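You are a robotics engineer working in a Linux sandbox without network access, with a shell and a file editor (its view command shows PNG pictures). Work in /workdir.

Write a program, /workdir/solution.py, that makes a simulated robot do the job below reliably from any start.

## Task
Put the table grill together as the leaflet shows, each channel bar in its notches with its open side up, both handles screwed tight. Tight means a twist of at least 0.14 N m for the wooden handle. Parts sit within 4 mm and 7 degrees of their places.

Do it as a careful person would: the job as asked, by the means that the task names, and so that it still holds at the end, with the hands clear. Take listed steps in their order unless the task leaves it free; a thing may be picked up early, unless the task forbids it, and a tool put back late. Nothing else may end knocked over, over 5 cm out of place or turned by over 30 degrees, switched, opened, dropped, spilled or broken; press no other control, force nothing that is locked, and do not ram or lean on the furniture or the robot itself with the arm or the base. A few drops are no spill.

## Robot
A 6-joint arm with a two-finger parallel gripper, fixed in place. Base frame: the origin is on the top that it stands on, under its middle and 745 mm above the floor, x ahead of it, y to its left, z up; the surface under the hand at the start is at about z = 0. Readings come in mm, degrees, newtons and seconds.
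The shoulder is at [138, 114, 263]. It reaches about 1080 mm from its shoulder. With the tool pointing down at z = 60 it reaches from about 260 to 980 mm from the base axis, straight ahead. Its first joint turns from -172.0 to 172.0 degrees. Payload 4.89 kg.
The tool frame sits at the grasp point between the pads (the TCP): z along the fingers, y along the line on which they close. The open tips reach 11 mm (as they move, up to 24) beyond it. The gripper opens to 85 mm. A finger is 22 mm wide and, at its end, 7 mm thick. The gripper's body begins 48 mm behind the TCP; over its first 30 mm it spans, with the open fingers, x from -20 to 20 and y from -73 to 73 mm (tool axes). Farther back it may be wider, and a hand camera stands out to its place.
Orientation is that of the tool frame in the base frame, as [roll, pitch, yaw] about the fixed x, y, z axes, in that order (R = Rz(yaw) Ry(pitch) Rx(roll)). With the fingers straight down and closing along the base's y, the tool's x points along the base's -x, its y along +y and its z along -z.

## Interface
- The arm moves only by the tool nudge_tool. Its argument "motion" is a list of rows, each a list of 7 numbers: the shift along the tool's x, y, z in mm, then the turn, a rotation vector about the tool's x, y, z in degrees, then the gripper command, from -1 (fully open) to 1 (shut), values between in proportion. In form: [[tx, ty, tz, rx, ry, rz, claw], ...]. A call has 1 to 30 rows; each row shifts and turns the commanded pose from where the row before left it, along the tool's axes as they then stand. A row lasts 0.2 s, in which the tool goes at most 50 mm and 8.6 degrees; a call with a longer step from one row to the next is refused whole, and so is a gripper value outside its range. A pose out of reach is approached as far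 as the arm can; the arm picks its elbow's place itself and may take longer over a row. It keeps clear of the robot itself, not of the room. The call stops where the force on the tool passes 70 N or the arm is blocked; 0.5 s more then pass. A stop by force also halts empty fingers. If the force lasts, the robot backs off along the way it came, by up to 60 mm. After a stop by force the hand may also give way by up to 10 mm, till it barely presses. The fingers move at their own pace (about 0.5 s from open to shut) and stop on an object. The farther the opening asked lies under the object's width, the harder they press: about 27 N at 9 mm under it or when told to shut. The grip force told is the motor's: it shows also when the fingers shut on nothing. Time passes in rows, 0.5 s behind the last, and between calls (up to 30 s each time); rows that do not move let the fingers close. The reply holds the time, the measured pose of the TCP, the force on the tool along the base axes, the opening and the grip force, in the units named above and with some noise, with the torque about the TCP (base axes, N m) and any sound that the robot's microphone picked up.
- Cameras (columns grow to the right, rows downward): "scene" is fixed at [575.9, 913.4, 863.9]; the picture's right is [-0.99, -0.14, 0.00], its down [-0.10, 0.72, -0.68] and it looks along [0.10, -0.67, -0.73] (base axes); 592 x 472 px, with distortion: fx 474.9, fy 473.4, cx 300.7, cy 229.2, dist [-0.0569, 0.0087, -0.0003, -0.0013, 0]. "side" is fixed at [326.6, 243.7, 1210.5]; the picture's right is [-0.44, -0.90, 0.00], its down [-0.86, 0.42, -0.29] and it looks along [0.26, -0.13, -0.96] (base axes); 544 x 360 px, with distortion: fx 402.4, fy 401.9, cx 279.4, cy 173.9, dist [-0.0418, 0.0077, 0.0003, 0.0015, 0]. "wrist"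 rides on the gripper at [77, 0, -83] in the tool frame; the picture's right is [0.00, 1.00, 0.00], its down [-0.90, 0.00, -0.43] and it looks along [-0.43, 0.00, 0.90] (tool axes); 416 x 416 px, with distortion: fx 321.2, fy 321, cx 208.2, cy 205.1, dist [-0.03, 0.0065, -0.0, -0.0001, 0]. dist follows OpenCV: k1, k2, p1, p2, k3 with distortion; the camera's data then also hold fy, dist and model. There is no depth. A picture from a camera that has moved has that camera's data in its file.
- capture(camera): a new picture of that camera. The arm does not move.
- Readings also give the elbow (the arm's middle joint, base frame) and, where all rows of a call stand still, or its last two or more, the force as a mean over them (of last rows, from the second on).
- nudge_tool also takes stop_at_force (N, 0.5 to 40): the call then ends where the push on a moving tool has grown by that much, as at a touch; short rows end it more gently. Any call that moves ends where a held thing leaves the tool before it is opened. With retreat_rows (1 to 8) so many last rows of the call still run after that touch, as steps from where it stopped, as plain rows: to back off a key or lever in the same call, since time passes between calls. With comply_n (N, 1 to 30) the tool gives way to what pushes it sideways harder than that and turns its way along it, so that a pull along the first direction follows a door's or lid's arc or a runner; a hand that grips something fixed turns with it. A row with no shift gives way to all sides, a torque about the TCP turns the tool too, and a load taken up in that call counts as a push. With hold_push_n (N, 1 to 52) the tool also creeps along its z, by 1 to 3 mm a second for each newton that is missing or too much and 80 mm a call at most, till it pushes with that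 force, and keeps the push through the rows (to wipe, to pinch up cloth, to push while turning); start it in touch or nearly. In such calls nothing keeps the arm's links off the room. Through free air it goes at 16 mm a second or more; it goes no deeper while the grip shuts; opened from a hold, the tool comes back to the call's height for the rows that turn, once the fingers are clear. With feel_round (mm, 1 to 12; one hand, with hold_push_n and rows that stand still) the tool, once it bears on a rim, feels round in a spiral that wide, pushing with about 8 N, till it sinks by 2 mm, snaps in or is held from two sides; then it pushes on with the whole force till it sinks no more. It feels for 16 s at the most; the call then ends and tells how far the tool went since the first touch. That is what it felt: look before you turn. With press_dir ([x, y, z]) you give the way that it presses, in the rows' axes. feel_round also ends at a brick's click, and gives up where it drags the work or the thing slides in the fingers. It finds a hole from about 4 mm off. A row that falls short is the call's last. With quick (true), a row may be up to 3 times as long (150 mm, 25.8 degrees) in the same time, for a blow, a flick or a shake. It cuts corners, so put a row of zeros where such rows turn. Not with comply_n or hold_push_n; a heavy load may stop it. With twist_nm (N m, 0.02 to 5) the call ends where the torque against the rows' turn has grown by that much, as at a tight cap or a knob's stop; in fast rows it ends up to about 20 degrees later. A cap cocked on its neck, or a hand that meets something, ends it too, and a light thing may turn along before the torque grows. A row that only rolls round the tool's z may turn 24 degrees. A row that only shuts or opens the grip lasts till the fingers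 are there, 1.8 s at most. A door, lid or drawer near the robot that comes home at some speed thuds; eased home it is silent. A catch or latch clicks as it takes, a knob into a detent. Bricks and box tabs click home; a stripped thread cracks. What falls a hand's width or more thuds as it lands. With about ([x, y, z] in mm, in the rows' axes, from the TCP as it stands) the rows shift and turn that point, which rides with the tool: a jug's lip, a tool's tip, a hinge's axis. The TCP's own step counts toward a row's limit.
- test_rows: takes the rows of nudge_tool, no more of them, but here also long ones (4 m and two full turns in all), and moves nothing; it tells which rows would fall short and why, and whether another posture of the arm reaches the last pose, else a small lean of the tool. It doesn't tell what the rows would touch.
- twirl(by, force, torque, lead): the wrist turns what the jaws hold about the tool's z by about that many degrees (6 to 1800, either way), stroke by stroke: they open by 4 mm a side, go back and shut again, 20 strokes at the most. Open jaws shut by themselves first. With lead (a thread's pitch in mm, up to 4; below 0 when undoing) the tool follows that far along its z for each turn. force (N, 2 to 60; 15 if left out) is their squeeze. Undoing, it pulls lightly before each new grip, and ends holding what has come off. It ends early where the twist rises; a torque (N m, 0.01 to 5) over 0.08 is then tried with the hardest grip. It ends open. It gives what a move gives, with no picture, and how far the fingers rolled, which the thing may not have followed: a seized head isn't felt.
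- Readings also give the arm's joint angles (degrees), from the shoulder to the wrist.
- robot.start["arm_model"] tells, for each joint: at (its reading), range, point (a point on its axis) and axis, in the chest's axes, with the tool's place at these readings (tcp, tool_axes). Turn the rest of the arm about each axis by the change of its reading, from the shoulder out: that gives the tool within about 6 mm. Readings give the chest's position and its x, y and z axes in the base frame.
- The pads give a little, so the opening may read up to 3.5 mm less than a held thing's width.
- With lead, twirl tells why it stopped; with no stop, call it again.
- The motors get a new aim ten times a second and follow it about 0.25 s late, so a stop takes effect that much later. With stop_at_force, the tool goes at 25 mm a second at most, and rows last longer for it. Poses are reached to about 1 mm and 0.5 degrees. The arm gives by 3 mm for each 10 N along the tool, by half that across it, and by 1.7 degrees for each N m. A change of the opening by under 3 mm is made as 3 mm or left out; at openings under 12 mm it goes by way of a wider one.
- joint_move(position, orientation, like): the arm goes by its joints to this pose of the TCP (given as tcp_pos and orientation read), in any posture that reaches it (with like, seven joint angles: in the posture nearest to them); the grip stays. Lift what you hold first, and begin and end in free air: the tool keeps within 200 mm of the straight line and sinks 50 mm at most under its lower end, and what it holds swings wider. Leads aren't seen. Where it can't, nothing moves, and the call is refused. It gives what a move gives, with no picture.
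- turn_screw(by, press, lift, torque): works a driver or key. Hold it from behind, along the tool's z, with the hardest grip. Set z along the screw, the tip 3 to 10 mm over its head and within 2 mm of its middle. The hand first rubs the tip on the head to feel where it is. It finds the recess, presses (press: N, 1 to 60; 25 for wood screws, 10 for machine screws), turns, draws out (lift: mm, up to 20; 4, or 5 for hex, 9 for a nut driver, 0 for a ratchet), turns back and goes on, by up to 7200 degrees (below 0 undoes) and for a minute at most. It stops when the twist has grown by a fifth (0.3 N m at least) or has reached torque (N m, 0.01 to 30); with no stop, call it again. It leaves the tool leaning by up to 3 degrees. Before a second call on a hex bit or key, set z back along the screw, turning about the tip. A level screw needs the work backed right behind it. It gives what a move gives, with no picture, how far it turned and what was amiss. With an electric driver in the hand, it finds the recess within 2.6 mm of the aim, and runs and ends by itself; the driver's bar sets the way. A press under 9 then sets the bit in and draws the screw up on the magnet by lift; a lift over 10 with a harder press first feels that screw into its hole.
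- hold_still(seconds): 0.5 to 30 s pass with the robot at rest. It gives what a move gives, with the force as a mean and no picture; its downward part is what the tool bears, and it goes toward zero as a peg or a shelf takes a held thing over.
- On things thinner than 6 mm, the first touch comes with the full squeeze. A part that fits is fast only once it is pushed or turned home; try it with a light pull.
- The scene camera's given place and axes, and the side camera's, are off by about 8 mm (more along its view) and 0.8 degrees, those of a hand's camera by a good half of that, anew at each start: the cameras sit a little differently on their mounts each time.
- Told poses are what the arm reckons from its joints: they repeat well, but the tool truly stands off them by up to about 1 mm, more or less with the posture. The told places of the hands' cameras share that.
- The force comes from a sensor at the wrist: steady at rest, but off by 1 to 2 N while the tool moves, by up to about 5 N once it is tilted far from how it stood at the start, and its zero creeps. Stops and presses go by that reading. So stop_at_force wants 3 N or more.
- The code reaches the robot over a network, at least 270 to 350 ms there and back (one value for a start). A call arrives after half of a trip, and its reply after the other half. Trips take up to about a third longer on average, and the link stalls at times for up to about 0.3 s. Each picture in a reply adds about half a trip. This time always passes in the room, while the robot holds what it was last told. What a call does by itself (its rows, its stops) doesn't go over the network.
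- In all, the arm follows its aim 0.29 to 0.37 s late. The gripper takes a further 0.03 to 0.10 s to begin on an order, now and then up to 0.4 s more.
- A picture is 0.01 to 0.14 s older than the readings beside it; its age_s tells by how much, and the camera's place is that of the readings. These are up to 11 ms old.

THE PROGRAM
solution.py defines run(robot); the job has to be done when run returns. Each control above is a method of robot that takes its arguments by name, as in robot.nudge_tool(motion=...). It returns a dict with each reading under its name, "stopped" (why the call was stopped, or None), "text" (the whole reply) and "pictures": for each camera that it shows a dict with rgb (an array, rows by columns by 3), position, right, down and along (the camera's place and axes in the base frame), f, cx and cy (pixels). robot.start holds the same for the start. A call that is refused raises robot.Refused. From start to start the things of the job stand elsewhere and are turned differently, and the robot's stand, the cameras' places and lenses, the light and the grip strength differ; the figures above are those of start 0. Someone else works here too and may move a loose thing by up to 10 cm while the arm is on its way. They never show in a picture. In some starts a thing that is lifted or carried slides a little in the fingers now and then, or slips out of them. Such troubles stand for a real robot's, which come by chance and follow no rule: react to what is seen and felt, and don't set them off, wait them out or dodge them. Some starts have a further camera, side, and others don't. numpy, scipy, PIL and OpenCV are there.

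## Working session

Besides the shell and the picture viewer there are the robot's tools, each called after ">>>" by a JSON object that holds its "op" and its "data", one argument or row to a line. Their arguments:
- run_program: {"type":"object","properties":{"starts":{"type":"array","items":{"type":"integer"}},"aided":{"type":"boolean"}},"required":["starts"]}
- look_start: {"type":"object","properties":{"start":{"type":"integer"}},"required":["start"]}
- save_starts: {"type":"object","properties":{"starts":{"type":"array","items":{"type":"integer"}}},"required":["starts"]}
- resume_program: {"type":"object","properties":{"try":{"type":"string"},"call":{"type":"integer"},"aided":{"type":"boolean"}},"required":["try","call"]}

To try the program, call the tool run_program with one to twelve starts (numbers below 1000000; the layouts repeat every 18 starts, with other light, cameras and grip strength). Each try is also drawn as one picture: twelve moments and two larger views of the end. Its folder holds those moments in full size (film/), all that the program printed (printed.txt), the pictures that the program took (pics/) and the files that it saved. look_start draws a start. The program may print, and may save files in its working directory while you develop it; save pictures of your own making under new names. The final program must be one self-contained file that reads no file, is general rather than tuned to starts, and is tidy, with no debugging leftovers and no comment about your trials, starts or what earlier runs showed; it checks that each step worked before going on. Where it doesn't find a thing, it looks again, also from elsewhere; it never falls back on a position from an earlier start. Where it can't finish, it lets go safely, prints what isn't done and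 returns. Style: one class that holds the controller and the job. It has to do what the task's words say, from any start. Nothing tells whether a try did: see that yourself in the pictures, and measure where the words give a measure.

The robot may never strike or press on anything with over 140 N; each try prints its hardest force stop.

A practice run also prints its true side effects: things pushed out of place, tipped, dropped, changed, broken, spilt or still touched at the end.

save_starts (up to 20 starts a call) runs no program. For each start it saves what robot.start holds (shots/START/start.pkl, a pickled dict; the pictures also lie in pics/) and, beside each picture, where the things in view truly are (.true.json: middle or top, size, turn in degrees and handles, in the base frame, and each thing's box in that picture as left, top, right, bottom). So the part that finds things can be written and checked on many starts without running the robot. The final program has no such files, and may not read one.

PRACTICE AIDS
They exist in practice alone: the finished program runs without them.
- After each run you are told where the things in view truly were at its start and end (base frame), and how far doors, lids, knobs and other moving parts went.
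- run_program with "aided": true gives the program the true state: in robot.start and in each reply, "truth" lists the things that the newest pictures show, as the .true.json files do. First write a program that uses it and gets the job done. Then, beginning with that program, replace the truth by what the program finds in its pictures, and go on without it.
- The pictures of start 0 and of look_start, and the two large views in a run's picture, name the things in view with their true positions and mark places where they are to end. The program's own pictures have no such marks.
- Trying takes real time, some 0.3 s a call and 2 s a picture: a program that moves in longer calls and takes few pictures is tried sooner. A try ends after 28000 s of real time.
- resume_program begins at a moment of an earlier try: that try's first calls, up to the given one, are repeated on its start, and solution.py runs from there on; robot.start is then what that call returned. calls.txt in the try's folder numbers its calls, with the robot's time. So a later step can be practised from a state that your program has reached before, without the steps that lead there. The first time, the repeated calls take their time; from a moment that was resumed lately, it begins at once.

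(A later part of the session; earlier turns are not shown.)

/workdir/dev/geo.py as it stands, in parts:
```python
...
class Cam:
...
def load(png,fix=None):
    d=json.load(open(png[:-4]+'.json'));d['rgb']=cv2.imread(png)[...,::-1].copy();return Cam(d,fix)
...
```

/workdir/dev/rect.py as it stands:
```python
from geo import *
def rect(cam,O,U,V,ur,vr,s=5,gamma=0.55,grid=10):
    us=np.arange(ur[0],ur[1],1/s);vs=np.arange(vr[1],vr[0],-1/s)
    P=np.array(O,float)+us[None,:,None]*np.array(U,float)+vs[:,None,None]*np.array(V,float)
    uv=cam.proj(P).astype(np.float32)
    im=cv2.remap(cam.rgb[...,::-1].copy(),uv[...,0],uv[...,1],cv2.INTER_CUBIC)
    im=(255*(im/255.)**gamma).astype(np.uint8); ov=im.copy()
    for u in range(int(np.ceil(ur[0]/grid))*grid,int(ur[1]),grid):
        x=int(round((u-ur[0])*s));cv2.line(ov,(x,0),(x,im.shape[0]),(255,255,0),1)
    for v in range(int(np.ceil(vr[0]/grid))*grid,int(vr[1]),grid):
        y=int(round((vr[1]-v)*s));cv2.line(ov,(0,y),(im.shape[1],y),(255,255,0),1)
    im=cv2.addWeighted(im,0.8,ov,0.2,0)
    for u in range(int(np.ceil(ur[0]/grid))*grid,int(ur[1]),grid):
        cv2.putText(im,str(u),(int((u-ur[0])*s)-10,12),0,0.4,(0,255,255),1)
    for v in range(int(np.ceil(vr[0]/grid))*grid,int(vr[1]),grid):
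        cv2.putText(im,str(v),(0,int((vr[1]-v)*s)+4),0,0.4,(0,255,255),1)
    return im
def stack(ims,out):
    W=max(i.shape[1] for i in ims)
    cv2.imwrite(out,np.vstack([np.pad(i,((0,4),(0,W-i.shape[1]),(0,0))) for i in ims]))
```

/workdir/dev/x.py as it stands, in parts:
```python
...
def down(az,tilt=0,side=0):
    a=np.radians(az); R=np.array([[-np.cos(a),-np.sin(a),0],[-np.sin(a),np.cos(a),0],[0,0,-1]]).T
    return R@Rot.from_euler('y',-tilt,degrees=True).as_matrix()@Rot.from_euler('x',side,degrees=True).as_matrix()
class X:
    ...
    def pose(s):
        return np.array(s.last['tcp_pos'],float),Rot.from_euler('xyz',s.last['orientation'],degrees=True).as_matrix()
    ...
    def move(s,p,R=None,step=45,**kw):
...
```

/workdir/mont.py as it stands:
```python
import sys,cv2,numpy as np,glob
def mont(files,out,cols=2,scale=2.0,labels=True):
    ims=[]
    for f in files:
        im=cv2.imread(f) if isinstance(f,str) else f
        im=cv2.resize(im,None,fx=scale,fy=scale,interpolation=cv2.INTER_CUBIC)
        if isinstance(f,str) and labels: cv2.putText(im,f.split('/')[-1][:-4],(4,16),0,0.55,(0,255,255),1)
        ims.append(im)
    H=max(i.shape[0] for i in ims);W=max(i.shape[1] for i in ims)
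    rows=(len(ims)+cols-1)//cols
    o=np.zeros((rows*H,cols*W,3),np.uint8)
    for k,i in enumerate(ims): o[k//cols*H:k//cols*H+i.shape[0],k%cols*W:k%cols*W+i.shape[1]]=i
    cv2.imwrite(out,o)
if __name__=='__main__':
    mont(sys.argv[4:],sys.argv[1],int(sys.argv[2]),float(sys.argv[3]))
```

>>> {"op": "run_program", "data": {
  "starts": [1],
  "aided": true
}}

```text
start 1: the program ran to its end; ended at 188 s after 116 calls; force stops 0; side effects: none; picture: runs/008_start1/film.png
truly, at the start (base frame, mm): table grill firebox middle [400.0, -330.0, 51.0], turned -180.0 degrees; ember pan middle [-88.0, -335.0, 21.0], turned -165.0 degrees; grease gutter middle [304.0, -92.0, 9.0], turned -7.0 degrees; notched rail middle [162.0, -390.0, 26.0], turned -89.0 degrees; notched rail middle [120.0, -390.0, 26.0], turned -89.0 degrees; wind shield middle [78.0, -391.0, 49.0], turned -89.0 degrees; channel bar middle [683.0, -171.0, 8.0], turned -150.0 degrees; channel bar middle [774.0, -310.0, 8.0], turned -79.0 degrees; channel bar middle [857.0, -404.0, 8.0], turned -102.0 degrees; channel bar middle [746.0, -626.0, 8.0], turned 89.0 degrees; channel bar middle [625.0, -476.0, 8.0], turned 1.0 degrees; channel bar middle [764.0, -507.0, 8.0], turned -68.0 degrees; channel bar middle [393.0, -528.0, 8.0], turned 82.0 degrees; channel bar middle [568.0, -555.0, 8.0], turned -165.0 degrees; wooden handle middle [474.0, -166.0, 14.0], turned -167.0 degrees; wooden handle middle [324.0, -474.0, 14.0], turned 172.0 degrees
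truly, at the end (base frame, mm): table grill firebox middle [400.0, -330.0, 51.0], turned -180.0 degrees; ember pan middle [-88.0, -335.0, 21.0], turned -165.0 degrees; grease gutter middle [304.0, -92.0, 9.0], turned -7.0 degrees; notched rail middle [162.0, -390.0, 26.0], turned -89.0 degrees; notched rail middle [120.0, -390.0, 26.0], turned -89.0 degrees; wind shield middle [78.0, -391.0, 49.0], turned -89.0 degrees; channel bar middle [683.0, -171.0, 8.0], turned -150.0 degrees; channel bar middle [774.0, -310.0, 8.0], turned -79.0 degrees; channel bar middle [857.0, -404.0, 8.0], turned -102.0 degrees; channel bar middle [746.0, -626.0, 8.0], turned 89.0 degrees; channel bar middle [625.0, -476.0, 8.0], turned 1.0 degrees; channel bar middle [764.0, -507.0, 8.0], turned -68.0 degrees; channel bar middle [393.0, -528.0, 8.0], turned 82.0 degrees; channel bar middle [568.0, -555.0, 8.0], turned -165.0 degrees; wooden handle middle [474.0, -166.0, 14.0], turned -167.0 degrees; wooden handle middle [324.0, -474.0, 14.0], turned 172.0 degrees
]
mv [ 400. -424.  240.] [ 9.4 -6.9 48.8] [-0.1, -0.2, 0.0] [0.02, -0.02, -0.02] 0.0  
mv [ 400.  -424.   185.3] [ 9.1 -7.2 48.8] [0.2, -0.3, 0.2] [0.05, 0.03, -0.01] 0.0  
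mv [ 400.  -424.   147.3] [ 9.5 -7.4 48. ] [0.3, -0.4, 0.7] [0.06, 0.03, 0.02] 0.0  
grip 14 13.9 0.0 130.0 [0.4, -0.2, 0.7] [409.5, -431.3, 195.3]
mv [ 400. -424.  240.] [ 9.2 -6.9 47.8] [0.1, -0.1, 0.0] [0.02, 0.01, -0.01] 13.9  
[('irebox', [400.0, -330.0, 51.0], -180.0, 0), ('er pan', [-88.0, -335.0, 21.0], -165.0, 0), ('gutter', [304.0, -92.0, 9.0], -7.0, 0), ('d rail', [162.0, -390.0, 26.0], -89.0, 0), ('d rail', [120.0, -390.0, 26.0], -89.0, 0), ('shield', [78.0, -391.0, 49.0], -89.0, 0)]
grip 32 31.9 0.1 133.8 [0.0, -0.1, -0.2] [409.2, -431.0, 287.6]
mv [ 675.5 -158.   199. ] [ 9.3 -7.9 47.1] [0.0, -0.4, 0.3] [0.06, -0.02, 0.01] 31.9  
mv [ 675.5 -158.    64. ] [ 9.2 -7.6 47.1] [0.2, 0.1, 0.2] [-0.01, 0.02, 0.0] 31.9  
mv [ 675.5 -158.    29. ] [ 9.4 -8.  47.4] [0.4, -0.1, 0.3] [0.02, 0.06, 0.0] 31.9  
grip 0 0.0 24.5 144.1 [0.2, -0.1, 0.8] [684.9, -165.9, 76.3]
mv [ 675.5 -158.   199. ] [ 9.5 -8.  47.4] [0.0, 0.1, -0.2] [0.01, 0.0, 0.01] 0.0  
weigh [0.01, 0.04, -0.14] [-0.01, 0.02, 0.0]
mv [ 512. -315.  200.] [ 8.6 -7.7 46.9] [0.7, 0.0, 0.3] [0.01, 0.12, 0.01] 0.0  
mv [ 512.  -315.   145.5] [ 8.8 -8.1 47.6] [-0.2, 0.1, 0.5] [0.0, -0.03, 0.01] 0.0  
mv [ 512.  -315.   121.5] [ 9.1 -8.5 47.5] [0.6, -0.2, 0.8] [0.04, 0.07, 0.0] 0.0  
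grip 22 22.0 0.1 157.5 [0.1, 0.0, 0.9] [521.1, -323.6, 169.0]
mv [ 512. -315.  200.] [ 9.2 -8.5 47.7] [0.3, 0.5, -0.2] [-0.06, 0.04, -0.02] 22.0  
grip 32 31.9 0.1 161.4 [0.4, 0.4, -0.3] [521.2, -323.5, 247.5]
mv [ 759.3 -312.9  199. ] [ 8.8 -8.5 47.4] [0.1, 0.2, -0.2] [-0.01, 0.01, -0.01] 31.9  
mv [ 759.3 -312.9   64. ] [ 8.8 -7.9 47.8] [-0.1, -0.2, 0.4] [0.05, -0.01, -0.01] 31.9  
mv [ 759.3 -312.9   29. ] [ 9.1 -8.2 47.7] [-0.3, -0.1, 0.7] [0.04, -0.05, 0.0] 31.9  
grip 0 0.0 24.6 170.7 [-0.1, 0.2, 0.7] [768.4, -321.1, 76.6]
mv [ 759.3 -312.9  199. ] [ 9.3 -7.9 47.7] [0.3, -0.1, -0.4] [0.04, 0.03, -0.02] 0.0  
weigh [0.33, -0.12, -0.19] [0.01, 0.03, -0.01]
mv [ 480. -315.  200.] [ 9.2 -7.9 47.2] [0.6, -0.5, 0.3] [0.1, 0.08, 0.01] 0.0  
mv [ 480.  -315.   145.5] [ 9.  -8.1 47.7] [0.6, -0.3, 0.6] [0.05, 0.08, 0.0] 0.0  
mv [ 480.  -315.   121.5] [ 9.1 -8.1 47.2] [0.5, -0.4, 0.8] [0.07, 0.07, 0.0] 0.0  
grip 22 22.0 0.1 185.5 [0.6, 0.3, 0.6] [489.1, -323.2, 168.8]
mv [ 480. -315.  200.] [ 9.4 -8.4 47.9] [0.3, -0.3, -0.1] [0.07, 0.03, -0.01] 22.0
```

```bash
cd /workdir; R=$(ls -d runs/*_start1 | tail -1); echo $R; cut -c1-330 $R/printed.txt | head -62; F=($(ls $R/pics/*wrist.png | tail -n +2)); python3 mont.py v/a.png 6 0.75 ${F[@]:0:5} ${F[4]} ${F[@]:11:6} ${F[@]:17:5} ${F[21]} ${F[@]:27:5}
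```

```text
runs/008_start1
[ 871.349 -114.521  455.932]
mv [ 871.3 -114.5  455.9] [-0.5 -0.6  0.4] [-0.2, -1.1, 0.0] [0.12, -0.05, 0.05] 85.3  
grip 16 16.5 0.1 4.6 [-0.4, -0.9, -0.1] [870.9, -115.5, 456.1]
grip 45 45.2 0.1 6.4 [-0.1, -1.0, -0.2] [870.9, -115.5, 456.1]
mv [ 871.3 -114.5  455.9] [-0.  -0.9  0.1] [-0.1, -1.0, -0.2] [0.13, -0.04, 0.05] 45.2  
mv [ 450. -200.  250.] [-0.4  0.2  0. ] [0.3, 0.0, -0.2] [0.01, 0.05, -0.01] 45.2  
weigh [0.53, -0.04, -0.22] [0.04, 0.06, -0.01]
grip 50 50.5 0.1 16.4 [0.7, 0.0, -0.5] [449.7, -200.1, 250.1]
mv [304. -92.  65.] [ 9.4 -7.7 12.2] [-0.1, -0.2, 0.3] [0.06, 0.0, 0.0] 50.5  
mv [304. -92.  27.] [ 9.4 -7.4 49.1] [0.3, 0.0, 0.4] [-0.01, 0.05, 0.0] 50.5  
grip 0 0.0 25.3 21.6 [0.1, -0.3, 0.2] [313.4, -99.4, 76.0]
mv [304. -92. 160.] [ 9.1 -7.  48.8] [-0.2, 0.1, -0.4] [0.02, -0.03, -0.01] 0.0  
weigh [-0.03, -0.03, -0.57] [-0.03, -0.02, -0.01]
mv [ 400. -247.  160.] [ 8.7 -6.8 48.2] [-0.1, 0.0, 0.1] [0.01, -0.02, -0.01] 0.0  
mv [ 400.  -247.   114.5] [ 8.6 -7.1 49.1] [0.1, 0.1, 0.2] [0.01, 0.0, -0.01] 0.0  
mv [ 400.  -247.    91.5] [ 9.1 -7.3 49.3] [0.1, 0.2, -0.1] [-0.02, 0.01, -0.02] 0.0  
grip 42 42.0 0.1 34.7 [0.2, -0.3, 0.1] [409.1, -254.3, 140.8]
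mv [ 400. -247.  200.] [ 8.6 -6.5 49.8] [-0.1, -0.1, -0.5] [0.03, -0.02, 0.0] 42.0  
[('irebox', [400.0, -330.0, 51.0], -180.0, 0), ('er pan', [-88.0, -335.0, 21.0], -165.0, 0), ('gutter', [304.0, -92.0, 9.0], -7.0, 0), ('d rail', [162.0, -390.0, 26.0], -89.0, 0), ('d rail', [120.0, -390.0, 26.0], -89.0, 0), ('shield', [78.0, -391.0, 49.0], -89.0, 0)]
grip 16 15.9 0.0 38.5 [0.0, -0.1, -0.5] [408.7, -253.6, 249.7]
mv [ 162. -390.  200.] [ 9.2 -6.4 49.6] [0.6, 0.0, 0.0] [0.0, 0.1, -0.01] 15.9  
mv [ 162. -390.   85.] [ 9.6 -6.9 50. ] [-0.1, 0.0, 0.5] [0.01, -0.01, 0.0] 15.9  
mv [ 162.  -390.    47.3] [ 8.9 -7.3 49.7] [-0.1, 0.1, 0.8] [0.01, -0.01, -0.02] 15.9  
grip 0 0.0 23.6 49.3 [0.0, -0.2, 1.0] [170.9, -397.2, 96.9]
mv [ 162. -390.  200.] [ 9.2 -6.9 49.8] [0.3, -0.3, -0.5] [0.05, 0.06, -0.01] 0.0  
weigh [0.16, -0.26, -0.36] [0.05, 0.08, -0.01]
mv [ 400. -295.  200.] [ 9.8 -6.8 49.3] [-0.6, 0.0, 0.1] [0.0, -0.09, 0.0] 0.0  
mv [ 400.  -295.   144.8] [ 9.2 -7.4 50.1] [0.4, 0.2, 0.2] [-0.03, 0.07, 0.01] 0.0  
mv [ 400.  -295.   106.8] [ 9.3 -7.5 48.6] [0.0, 0.0, 0.5] [0.01, 0.01, -0.02] 0.0  
grip 14 13.9 0.0 66.6 [-0.1, 0.3, 0.4] [409.3, -302.5, 155.4]
mv [ 400. -295.  200.] [ 9.  -6.7 49.1] [0.0, 0.0, 0.0] [-0.01, 0.01, -0.02] 13.9  
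[('irebox', [400.0, -330.0, 51.0], -180.0, 0), ('er pan', [-88.0, -335.0, 21.0], -165.0, 0), ('gutter', [304.0, -92.0, 9.0], -7.0, 0), ('d rail', [162.0, -390.0, 26.0], -89.0, 0), ('d rail', [120.0, -390.0, 26.0], -89.0, 0), ('shield', [78.0, -391.0, 49.0], -89.0, 0)]
grip 16 16.8 0.1 70.9 [-0.2, -0.1, 0.0] [409.0, -301.8, 249.0]
mv [ 120. -390.  200.] [ 8.7 -6.9 49.2] [0.5, 0.2, 0.0] [-0.04, 0.06, -0.01] 16.8  
mv [ 120. -390.   85.] [ 9.  -6.6 49.4] [0.1, 0.1, 0.6] [0.0, 0.02, 0.01] 16.8  
mv [ 120.  -390.    47.3] [ 8.9 -7.1 49.3] [-0.2, 0.2, 0.6] [-0.02, -0.02, 0.0] 16.8  
grip 0 0.0 24.5 81.6 [0.2, 0.2, 0.8] [128.9, -397.0, 96.5]
mv [ 120. -390.  200.] [ 9.2 -6.5 49.2] [0.2, -0.4, -0.5] [0.06, 0.03, -0.01] 0.0  
weigh [0.4, -0.18, -0.45] [0.01, 0.02, -0.01]
mv [ 400. -390.  200.] [ 9.4 -7.2 49.3] [-0.4, 0.3, -0.1] [-0.04, -0.07, -0.02] 0.0  
mv [ 400.  -390.   149.3] [ 9.  -7.  49.3] [0.5, -0.2, 0.4] [0.03, 0.07, 0.01] 0.0  
mv [ 400.  -390.   111.3] [ 9.2 -7.3 48.5] [0.0, 0.0, 0.8] [0.01, 0.0, -0.02] 0.0  
grip 14 13.9 0.0 99.0 [0.2, -0.2, 0.6] [409.2, -397.3, 159.7]
mv [ 400. -390.  200.] [ 8.7 -6.8 48.2] [0.1, 0.1, -0.2] [-0.02, 0.01, -0.02] 13.9  
[('irebox', [400.0, -330.0, 51.0], -180.0, 0), ('er pan', [-88.0, -335.0, 21.0], -165.0, 0), ('gutter', [304.0, -92.0, 9.0], -7.0, 0), ('d rail', [162.0, -390.0, 26.0], -89.0, 0), ('d rail', [120.0, -390.0, 26.0], -89.0, 0), ('shield', [78.0, -391.0, 49.0], -89.0, 0)]
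grip 16 16.8 0.1 103.0 [0.2, 0.0, -0.5] [408.7, -396.8, 248.2]
mv [  78. -391.  220.] [ 9.  -6.9 49.2] [0.8, -0.1, 0.0] [0.02, 0.12, -0.01] 16.8  
mv [  78. -391.  130.] [ 9.4 -6.1 49.4] [0.1, 0.2, 0.7] [-0.03, 0.02, -0.01] 16.8  
mv [  78.  -391.    83.3] [ 9.1 -7.1 48.2] [0.1, 0.0, 0.3] [-0.01, 0.0, 0.0] 16.8  
grip 0 0.0 24.9 112.5 [0.0, 0.1, 0.4] [87.1, -398.1, 131.6]
mv [  78. -391.  240.] [ 9.1 -6.8 49. ] [0.5, 0.1, -0.4] [-0.02, 0.08, 0.0] 0.0  
weigh [0.32, -0.03, -0.26] [-0.03, 0.03, -0.01]
mv [ 400. -424.  240.] [ 9.4 -6.9 48.8] [-0.1, -0.2, 0.0] [0.02, -0.02, -0.02] 0.0  
mv [ 400.  -424.   185.3] [ 9.1 -7.2 48.8] [0.2, -0.3, 0.2] [0.05, 0.03, -0.01] 0.0  
mv [ 400.  -424.   147.3] [ 9.5 -7.4 48. ] [0.3, -0.4, 0.7] [0.06, 0.03, 0.02] 0.0  
grip 14 13.9 0.0 130.0 [0.4, -0.2, 0.7] [409.5, -431.3, 195.3]
mv [ 400. -424.  240.] [ 9.2 -6.9 47.8] [0.1, -0.1, 0.0] [0.02, 0.01, -0.01] 13.9  
[('irebox', [400.0, -330.0, 51.0], -180.0, 0), ('er pan', [-88.0, -335.0, 21.0], -165.0, 0), ('gutter', [304.0, -92.0, 9.0], -7.0, 0), ('d rail', [162.0, -390.0, 26.0], -89.0, 0), ('d rail', [120.0, -390.0, 26.0], -89.0, 0), ('shield', [78.0, -391.0, 49.0], -89.0, 0)]
grip 32 31.9 0.1 133.8 [0.0, -0.1, -0.2] [409.2, -431.0, 287.6]
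mv [ 675.5 -158.   199. ] [ 9.3 -7.9 47.1] [0.0, -0.4, 0.3] [0.06, -0.02, 0.01] 31.9  
mv [ 675.5 -158.    64. ] [ 9.2 -7.6 47.1] [0.2, 0.1, 0.2] [-0.01, 0.02, 0.0] 31.9  
mv [ 675.5 -158.    29. ] [ 9.4 -8.  47.4] [0.4, -0.1, 0.3] [0.02, 0.06, 0.0] 31.9  
```

View /workdir/v/a.png

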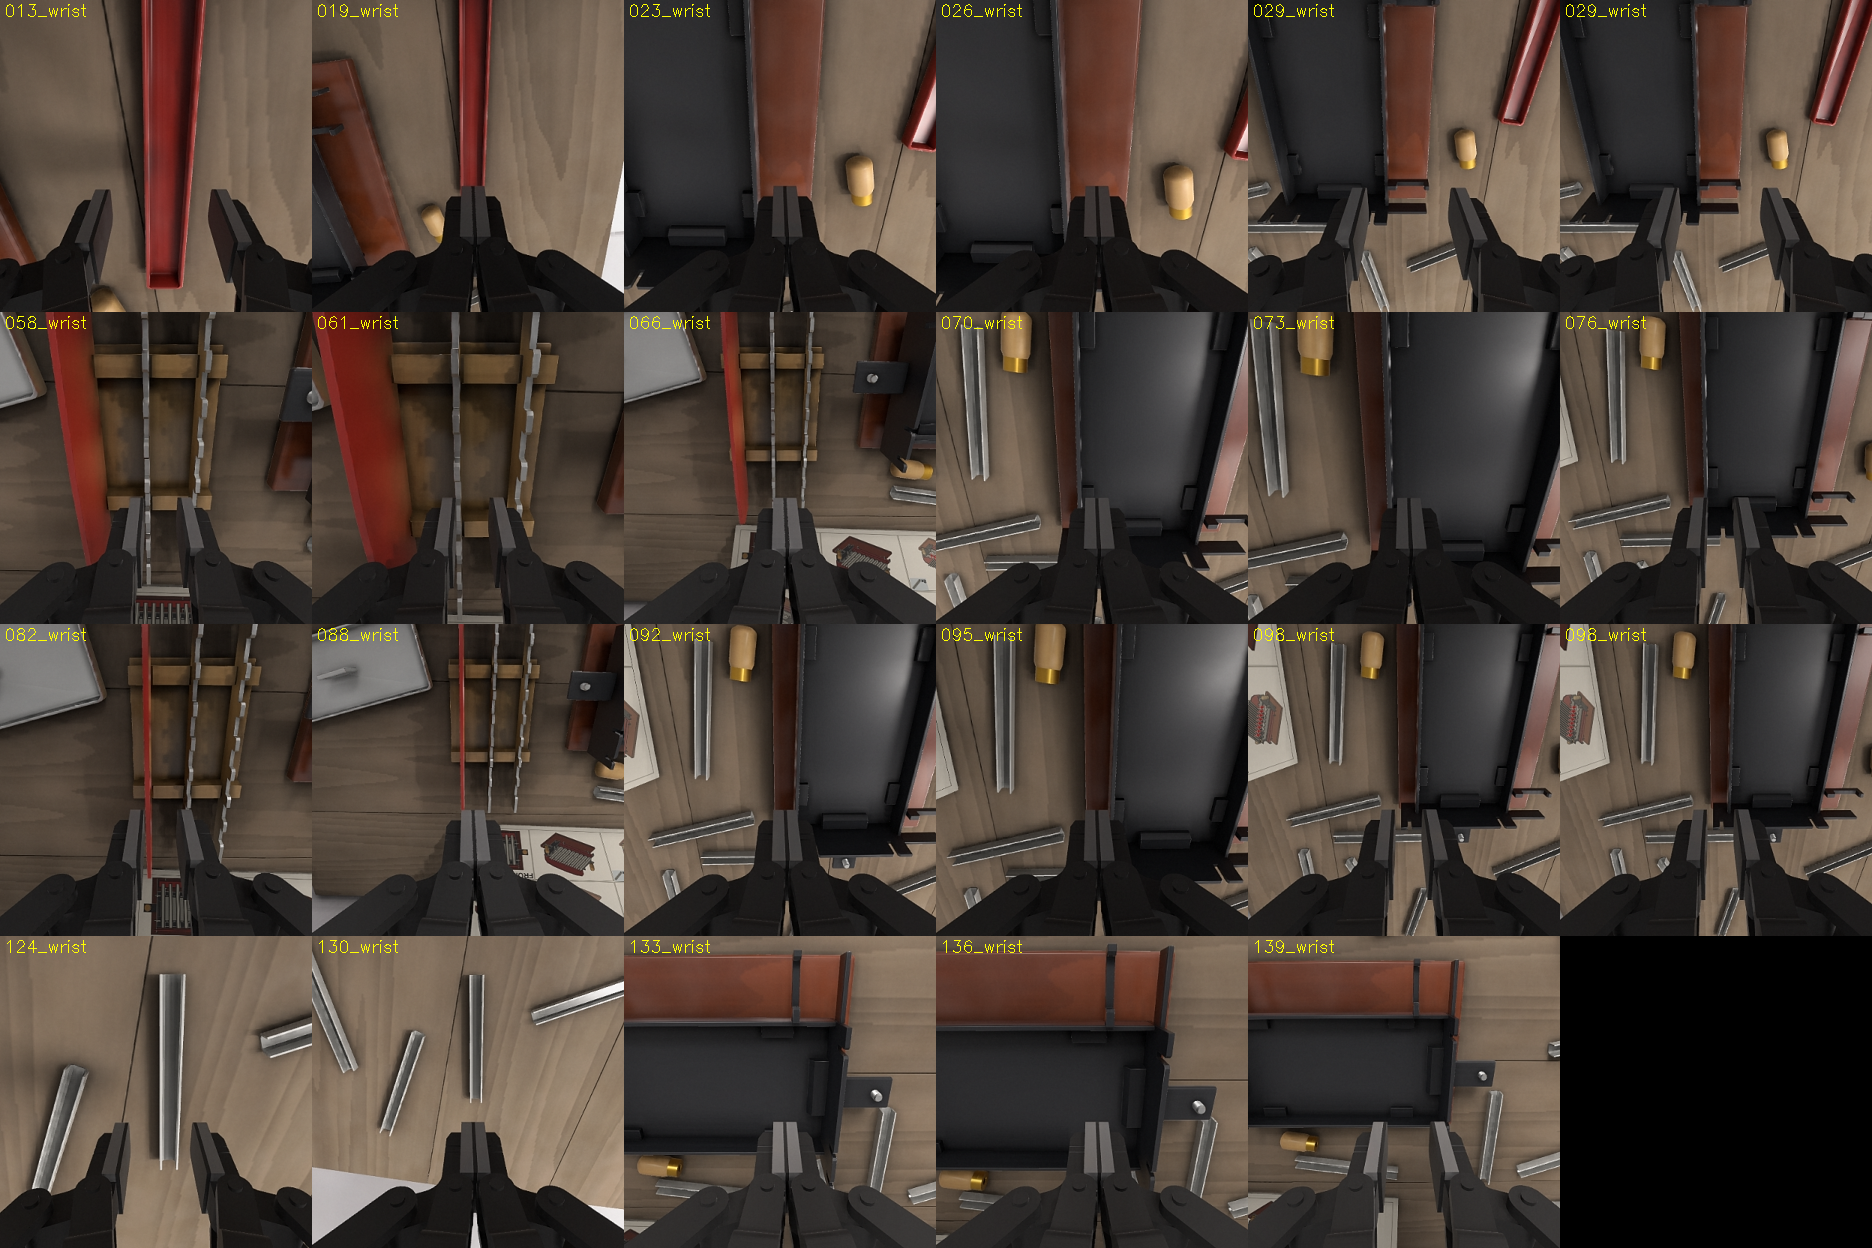

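```bash
cd /workdir/dev; cat > m5.py <<'E'
from rect import *
log=pickle.load(open('../runs/008_start1/log.pkl','rb'))
ims=[]
for k,(n,r,l) in enumerate(log[:3]):
    c=Cam(r['pictures']['scene']); R=Rot.from_euler('xyz',l['orientation'],degrees=True).as_matrix(); p=np.array(l['tcp_pos'])
    print(R.T@(c.p-p))
    ims.append(rect(c,p,R[:,1] if k<2 else R[:,0],-R[:,2],(-85,85) if k<2 else (-70,130),(-40,170),3.5,gamma=0.5))
cv2.imwrite('../v/a.png',np.hstack(ims))
E
python3 m5.py
cat > e5.py <<'E'
import re
def run(robot):
    x=X(robot)
    x.move([560,-60,250],down(0))
    p0,R0=x.pose()
    def probe(a,z,az,tilt=0):
        d=np.array([np.cos(np.radians(a)),np.sin(np.radians(a)),0]);J=np.array([60,0,0.])
        p1=J+d*410+[0,0,z];R1=down(a+az,tilt)
        pre=[]
        pm=J+d*480+[0,0,250]
        pre=x.rows(p0,R0,pm,R1,400,60)+x.rows(pm,R1,p1,R1,400,60)
        n=30-len(pre)
        rows=pre+[list(map(float,R1.T@(-d*10)))+[0,0,0,-1]]*n
        t=robot.test_rows(motion=rows)['text']
        m=re.search(r'\(row (\d+): ([^;]*);',t)
        return f"{410-10*(int(m.group(1))-len(pre))}:{m.group(2)[-14:]}" if m else t[:30]
    for a in (-60,-20,20,50):
        for z in (30,100,170,260,350):
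            print(a,z,[probe(a,z,az) for az in (-20,70,-110,140)])
    for tilt in (-20,-40): print('tilt',tilt,[probe(-20,30,az,tilt) for az in (-20,-50,10)],[probe(-20,30,az,-tilt) for az in (140,-170)])
    print(robot.test_rows(motion=[[0,0,10,0,0,0,-1]]))
E
cat x.py e5.py > ../solution.py
```

```text
[-443.11548411    1.71736786  -32.97405625]
[-443.05725351    1.71871758  -33.74738686]
[  0.72445796 442.64999131 -36.38915164]
```

View /workdir/v/a.png

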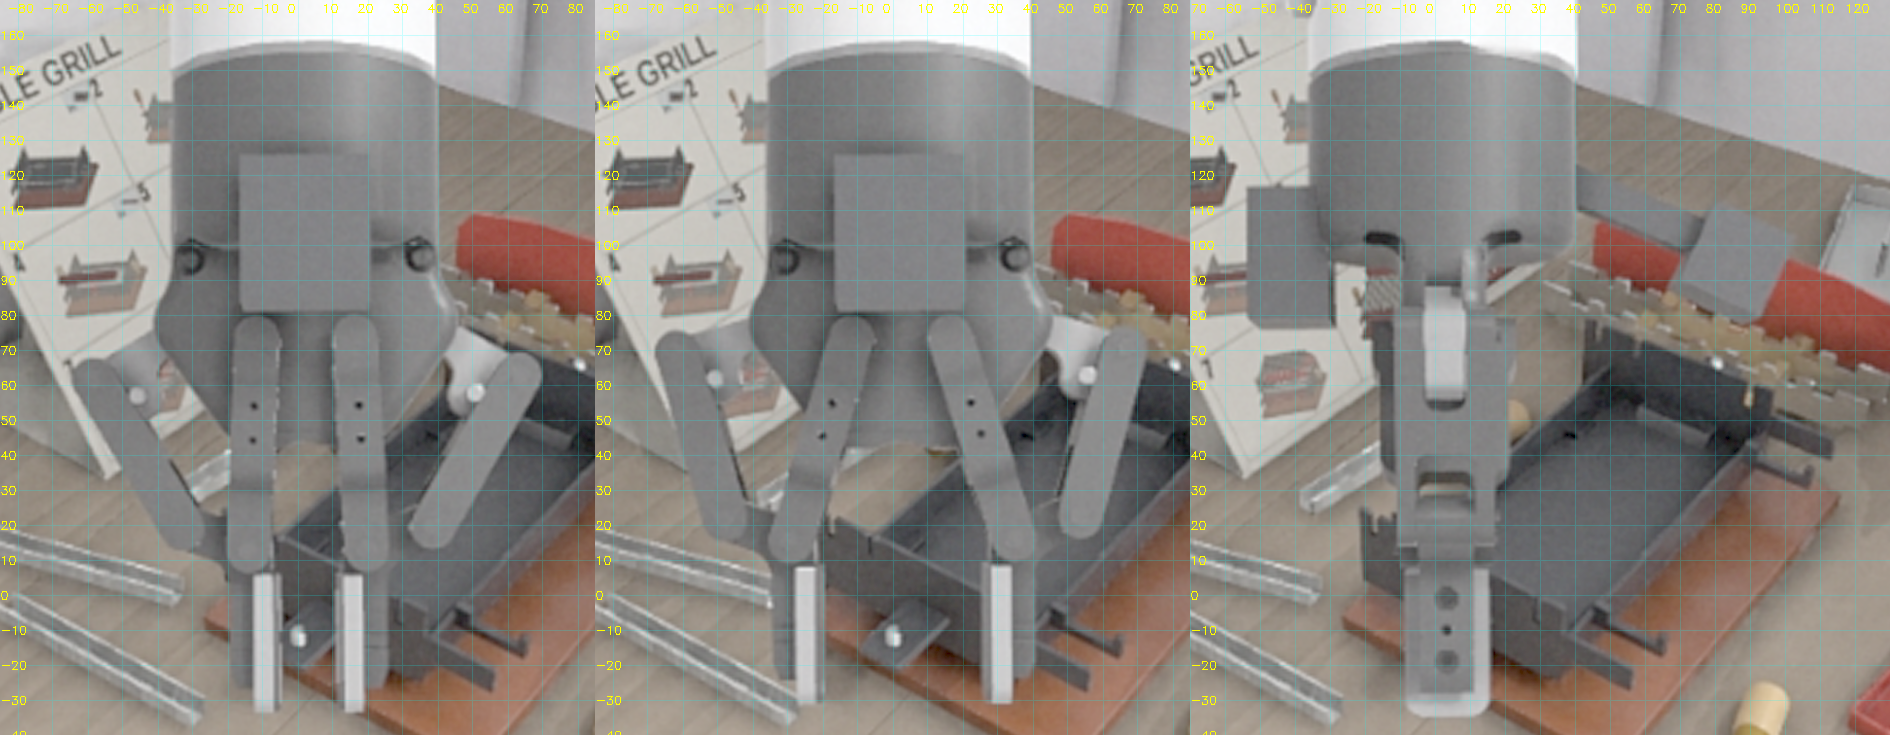

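>>> {"op": "run_program", "data": {
  "starts": [1]
}}

```text
start 1: the program ran to its end; ended at 28 s after 92 calls; force stops 0; side effects: none; picture: runs/009_start1/film.png
truly, at the start (base frame, mm): table grill firebox middle [400.0, -330.0, 51.0], turned -180.0 degrees; ember pan middle [-88.0, -335.0, 21.0], turned -165.0 degrees; grease gutter middle [304.0, -92.0, 9.0], turned -7.0 degrees; notched rail middle [162.0, -390.0, 26.0], turned -89.0 degrees; notched rail middle [120.0, -390.0, 26.0], turned -89.0 degrees; wind shield middle [78.0, -391.0, 49.0], turned -89.0 degrees; channel bar middle [683.0, -171.0, 8.0], turned -150.0 degrees; channel bar middle [774.0, -310.0, 8.0], turned -79.0 degrees; channel bar middle [857.0, -404.0, 8.0], turned -102.0 degrees; channel bar middle [746.0, -626.0, 8.0], turned 89.0 degrees; channel bar middle [625.0, -476.0, 8.0], turned 1.0 degrees; channel bar middle [764.0, -507.0, 8.0], turned -68.0 degrees; channel bar middle [393.0, -528.0, 8.0], turned 82.0 degrees; channel bar middle [568.0, -555.0, 8.0], turned -165.0 degrees; wooden handle middle [474.0, -166.0, 14.0], turned -167.0 degrees; wooden handle middle [324.0, -474.0, 14.0], turned 172.0 degrees
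truly, at the end (base frame, mm): table grill firebox middle [400.0, -330.0, 51.0], turned -180.0 degrees; ember pan middle [-88.0, -335.0, 21.0], turned -165.0 degrees; grease gutter middle [304.0, -92.0, 9.0], turned -7.0 degrees; notched rail middle [162.0, -390.0, 26.0], turned -89.0 degrees; notched rail middle [120.0, -390.0, 26.0], turned -89.0 degrees; wind shield middle [78.0, -391.0, 49.0], turned -89.0 degrees; channel bar middle [683.0, -171.0, 8.0], turned -150.0 degrees; channel bar middle [774.0, -310.0, 8.0], turned -79.0 degrees; channel bar middle [857.0, -404.0, 8.0], turned -102.0 degrees; channel bar middle [746.0, -626.0, 8.0], turned 89.0 degrees; channel bar middle [625.0, -476.0, 8.0], turned 1.0 degrees; channel bar middle [764.0, -507.0, 8.0], turned -68.0 degrees; channel bar middle [393.0, -528.0, 8.0], turned 82.0 degrees; channel bar middle [568.0, -555.0, 8.0], turned -165.0 degrees; wooden handle middle [474.0, -166.0, 14.0], turned -167.0 degrees; wooden handle middle [324.0, -474.0, 14.0], turned 172.0 degrees
move [560. -60. 250.] err [-0.3 -0.3 -0.6] [ 0.1  0.1 -0. ] None 2.1 [-22.3, 6.1, 0.0, 113.6, 119.6, 90.2, -22.2] F [-0.4, -1.1, -0.1] gap 85.3
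-60 30 ["270:e robot's body", "270:e robot's body", "270:e robot's body", "270:e robot's body"]
-60 100 ["260:e robot's body", "260:e robot's body", "260:e robot's body", "270:e robot's body"]
-60 170 ["220:e robot's body", "200:e robot's body", "200:e robot's body", '220: the shoulder)']
-60 260 ["170:e robot's body", "190:e robot's body", "190:e robot's body", '220: the shoulder)']
-60 350 ["140:e robot's body", "140:e robot's body", 'every row is in reach', '220: the shoulder)']
-20 30 ["270:e robot's body", "270:e robot's body", "270:e robot's body", "270:e robot's body"]
-20 100 ["260:e robot's body", "260:e robot's body", "260:e robot's body", "260:e robot's body"]
-20 170 ["220:e robot's body", "200:e robot's body", "200:e robot's body", '220: the shoulder)']
-20 260 ["170:e robot's body", "190:e robot's body", "190:e robot's body", '220: the shoulder)']
-20 350 ["140:e robot's body", "140:e robot's body", 'every row is in reach', '220: the shoulder)']
20 30 ["270:e robot's body", "270:e robot's body", "270:e robot's body", "270:e robot's body"]
20 100 ["260:e robot's body", "260:e robot's body", "260:e robot's body", "260:e robot's body"]
20 170 ["220:e robot's body", "200:e robot's body", "200:e robot's body", '220: the shoulder)']
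20 260 ["170:e robot's body", "190:e robot's body", "190:e robot's body", '220: the shoulder)']
20 350 ["140:e robot's body", "140:e robot's body", "140:e robot's body", '220: the shoulder)']
50 30 ["270:e robot's body", "270:e robot's body", "270:e robot's body", '420: the shoulder)']
50 100 ["260:e robot's body", "260:e robot's body", "260:e robot's body", '420: the shoulder)']
50 170 ["220:e robot's body", "200:e robot's body", "200:e robot's body", '420: the shoulder)']
50 260 ["170:e robot's body", "190:e robot's body", "190:e robot's body", '420: the shoulder)']
50 350 ["140:e robot's body", "140:e robot's body", "140:e robot's body", '420: the shoulder)']
tilt -20 ["190:e robot's body", "210:e robot's body", "190:e robot's body"] ['230: the shoulder)', '420: the shoulder)']
tilt -40 ["130:e robot's body", "160:e robot's body", 'every row is in reach'] ['250: the shoulder)', '420: the shoulder)']
{'stopped': None, 'text': 'every row is in reach', 'every row is in reach': '', 'pictures': {}}
```

```bash
cd /workdir/dev; cat > m6.py <<'E'
from rect import *
fix=np.load('fix1.npy')
ims=[]
for z in (100,):
  row=[]
  for i in (1,5,8,11,14,7):
    c=load(f'../shots/{i}/pics/000_scene.png')
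    row.append(rect(c,[0,0,z],[1,0,0],[0,1,0],(-200,400),(-350,250),1,gamma=0.5,grid=50))
cv2.imwrite('../v/a.png',np.vstack([np.hstack(row[:3]),np.hstack(row[3:])]))
E
python3 m6.py
```

```text
(no output)
```

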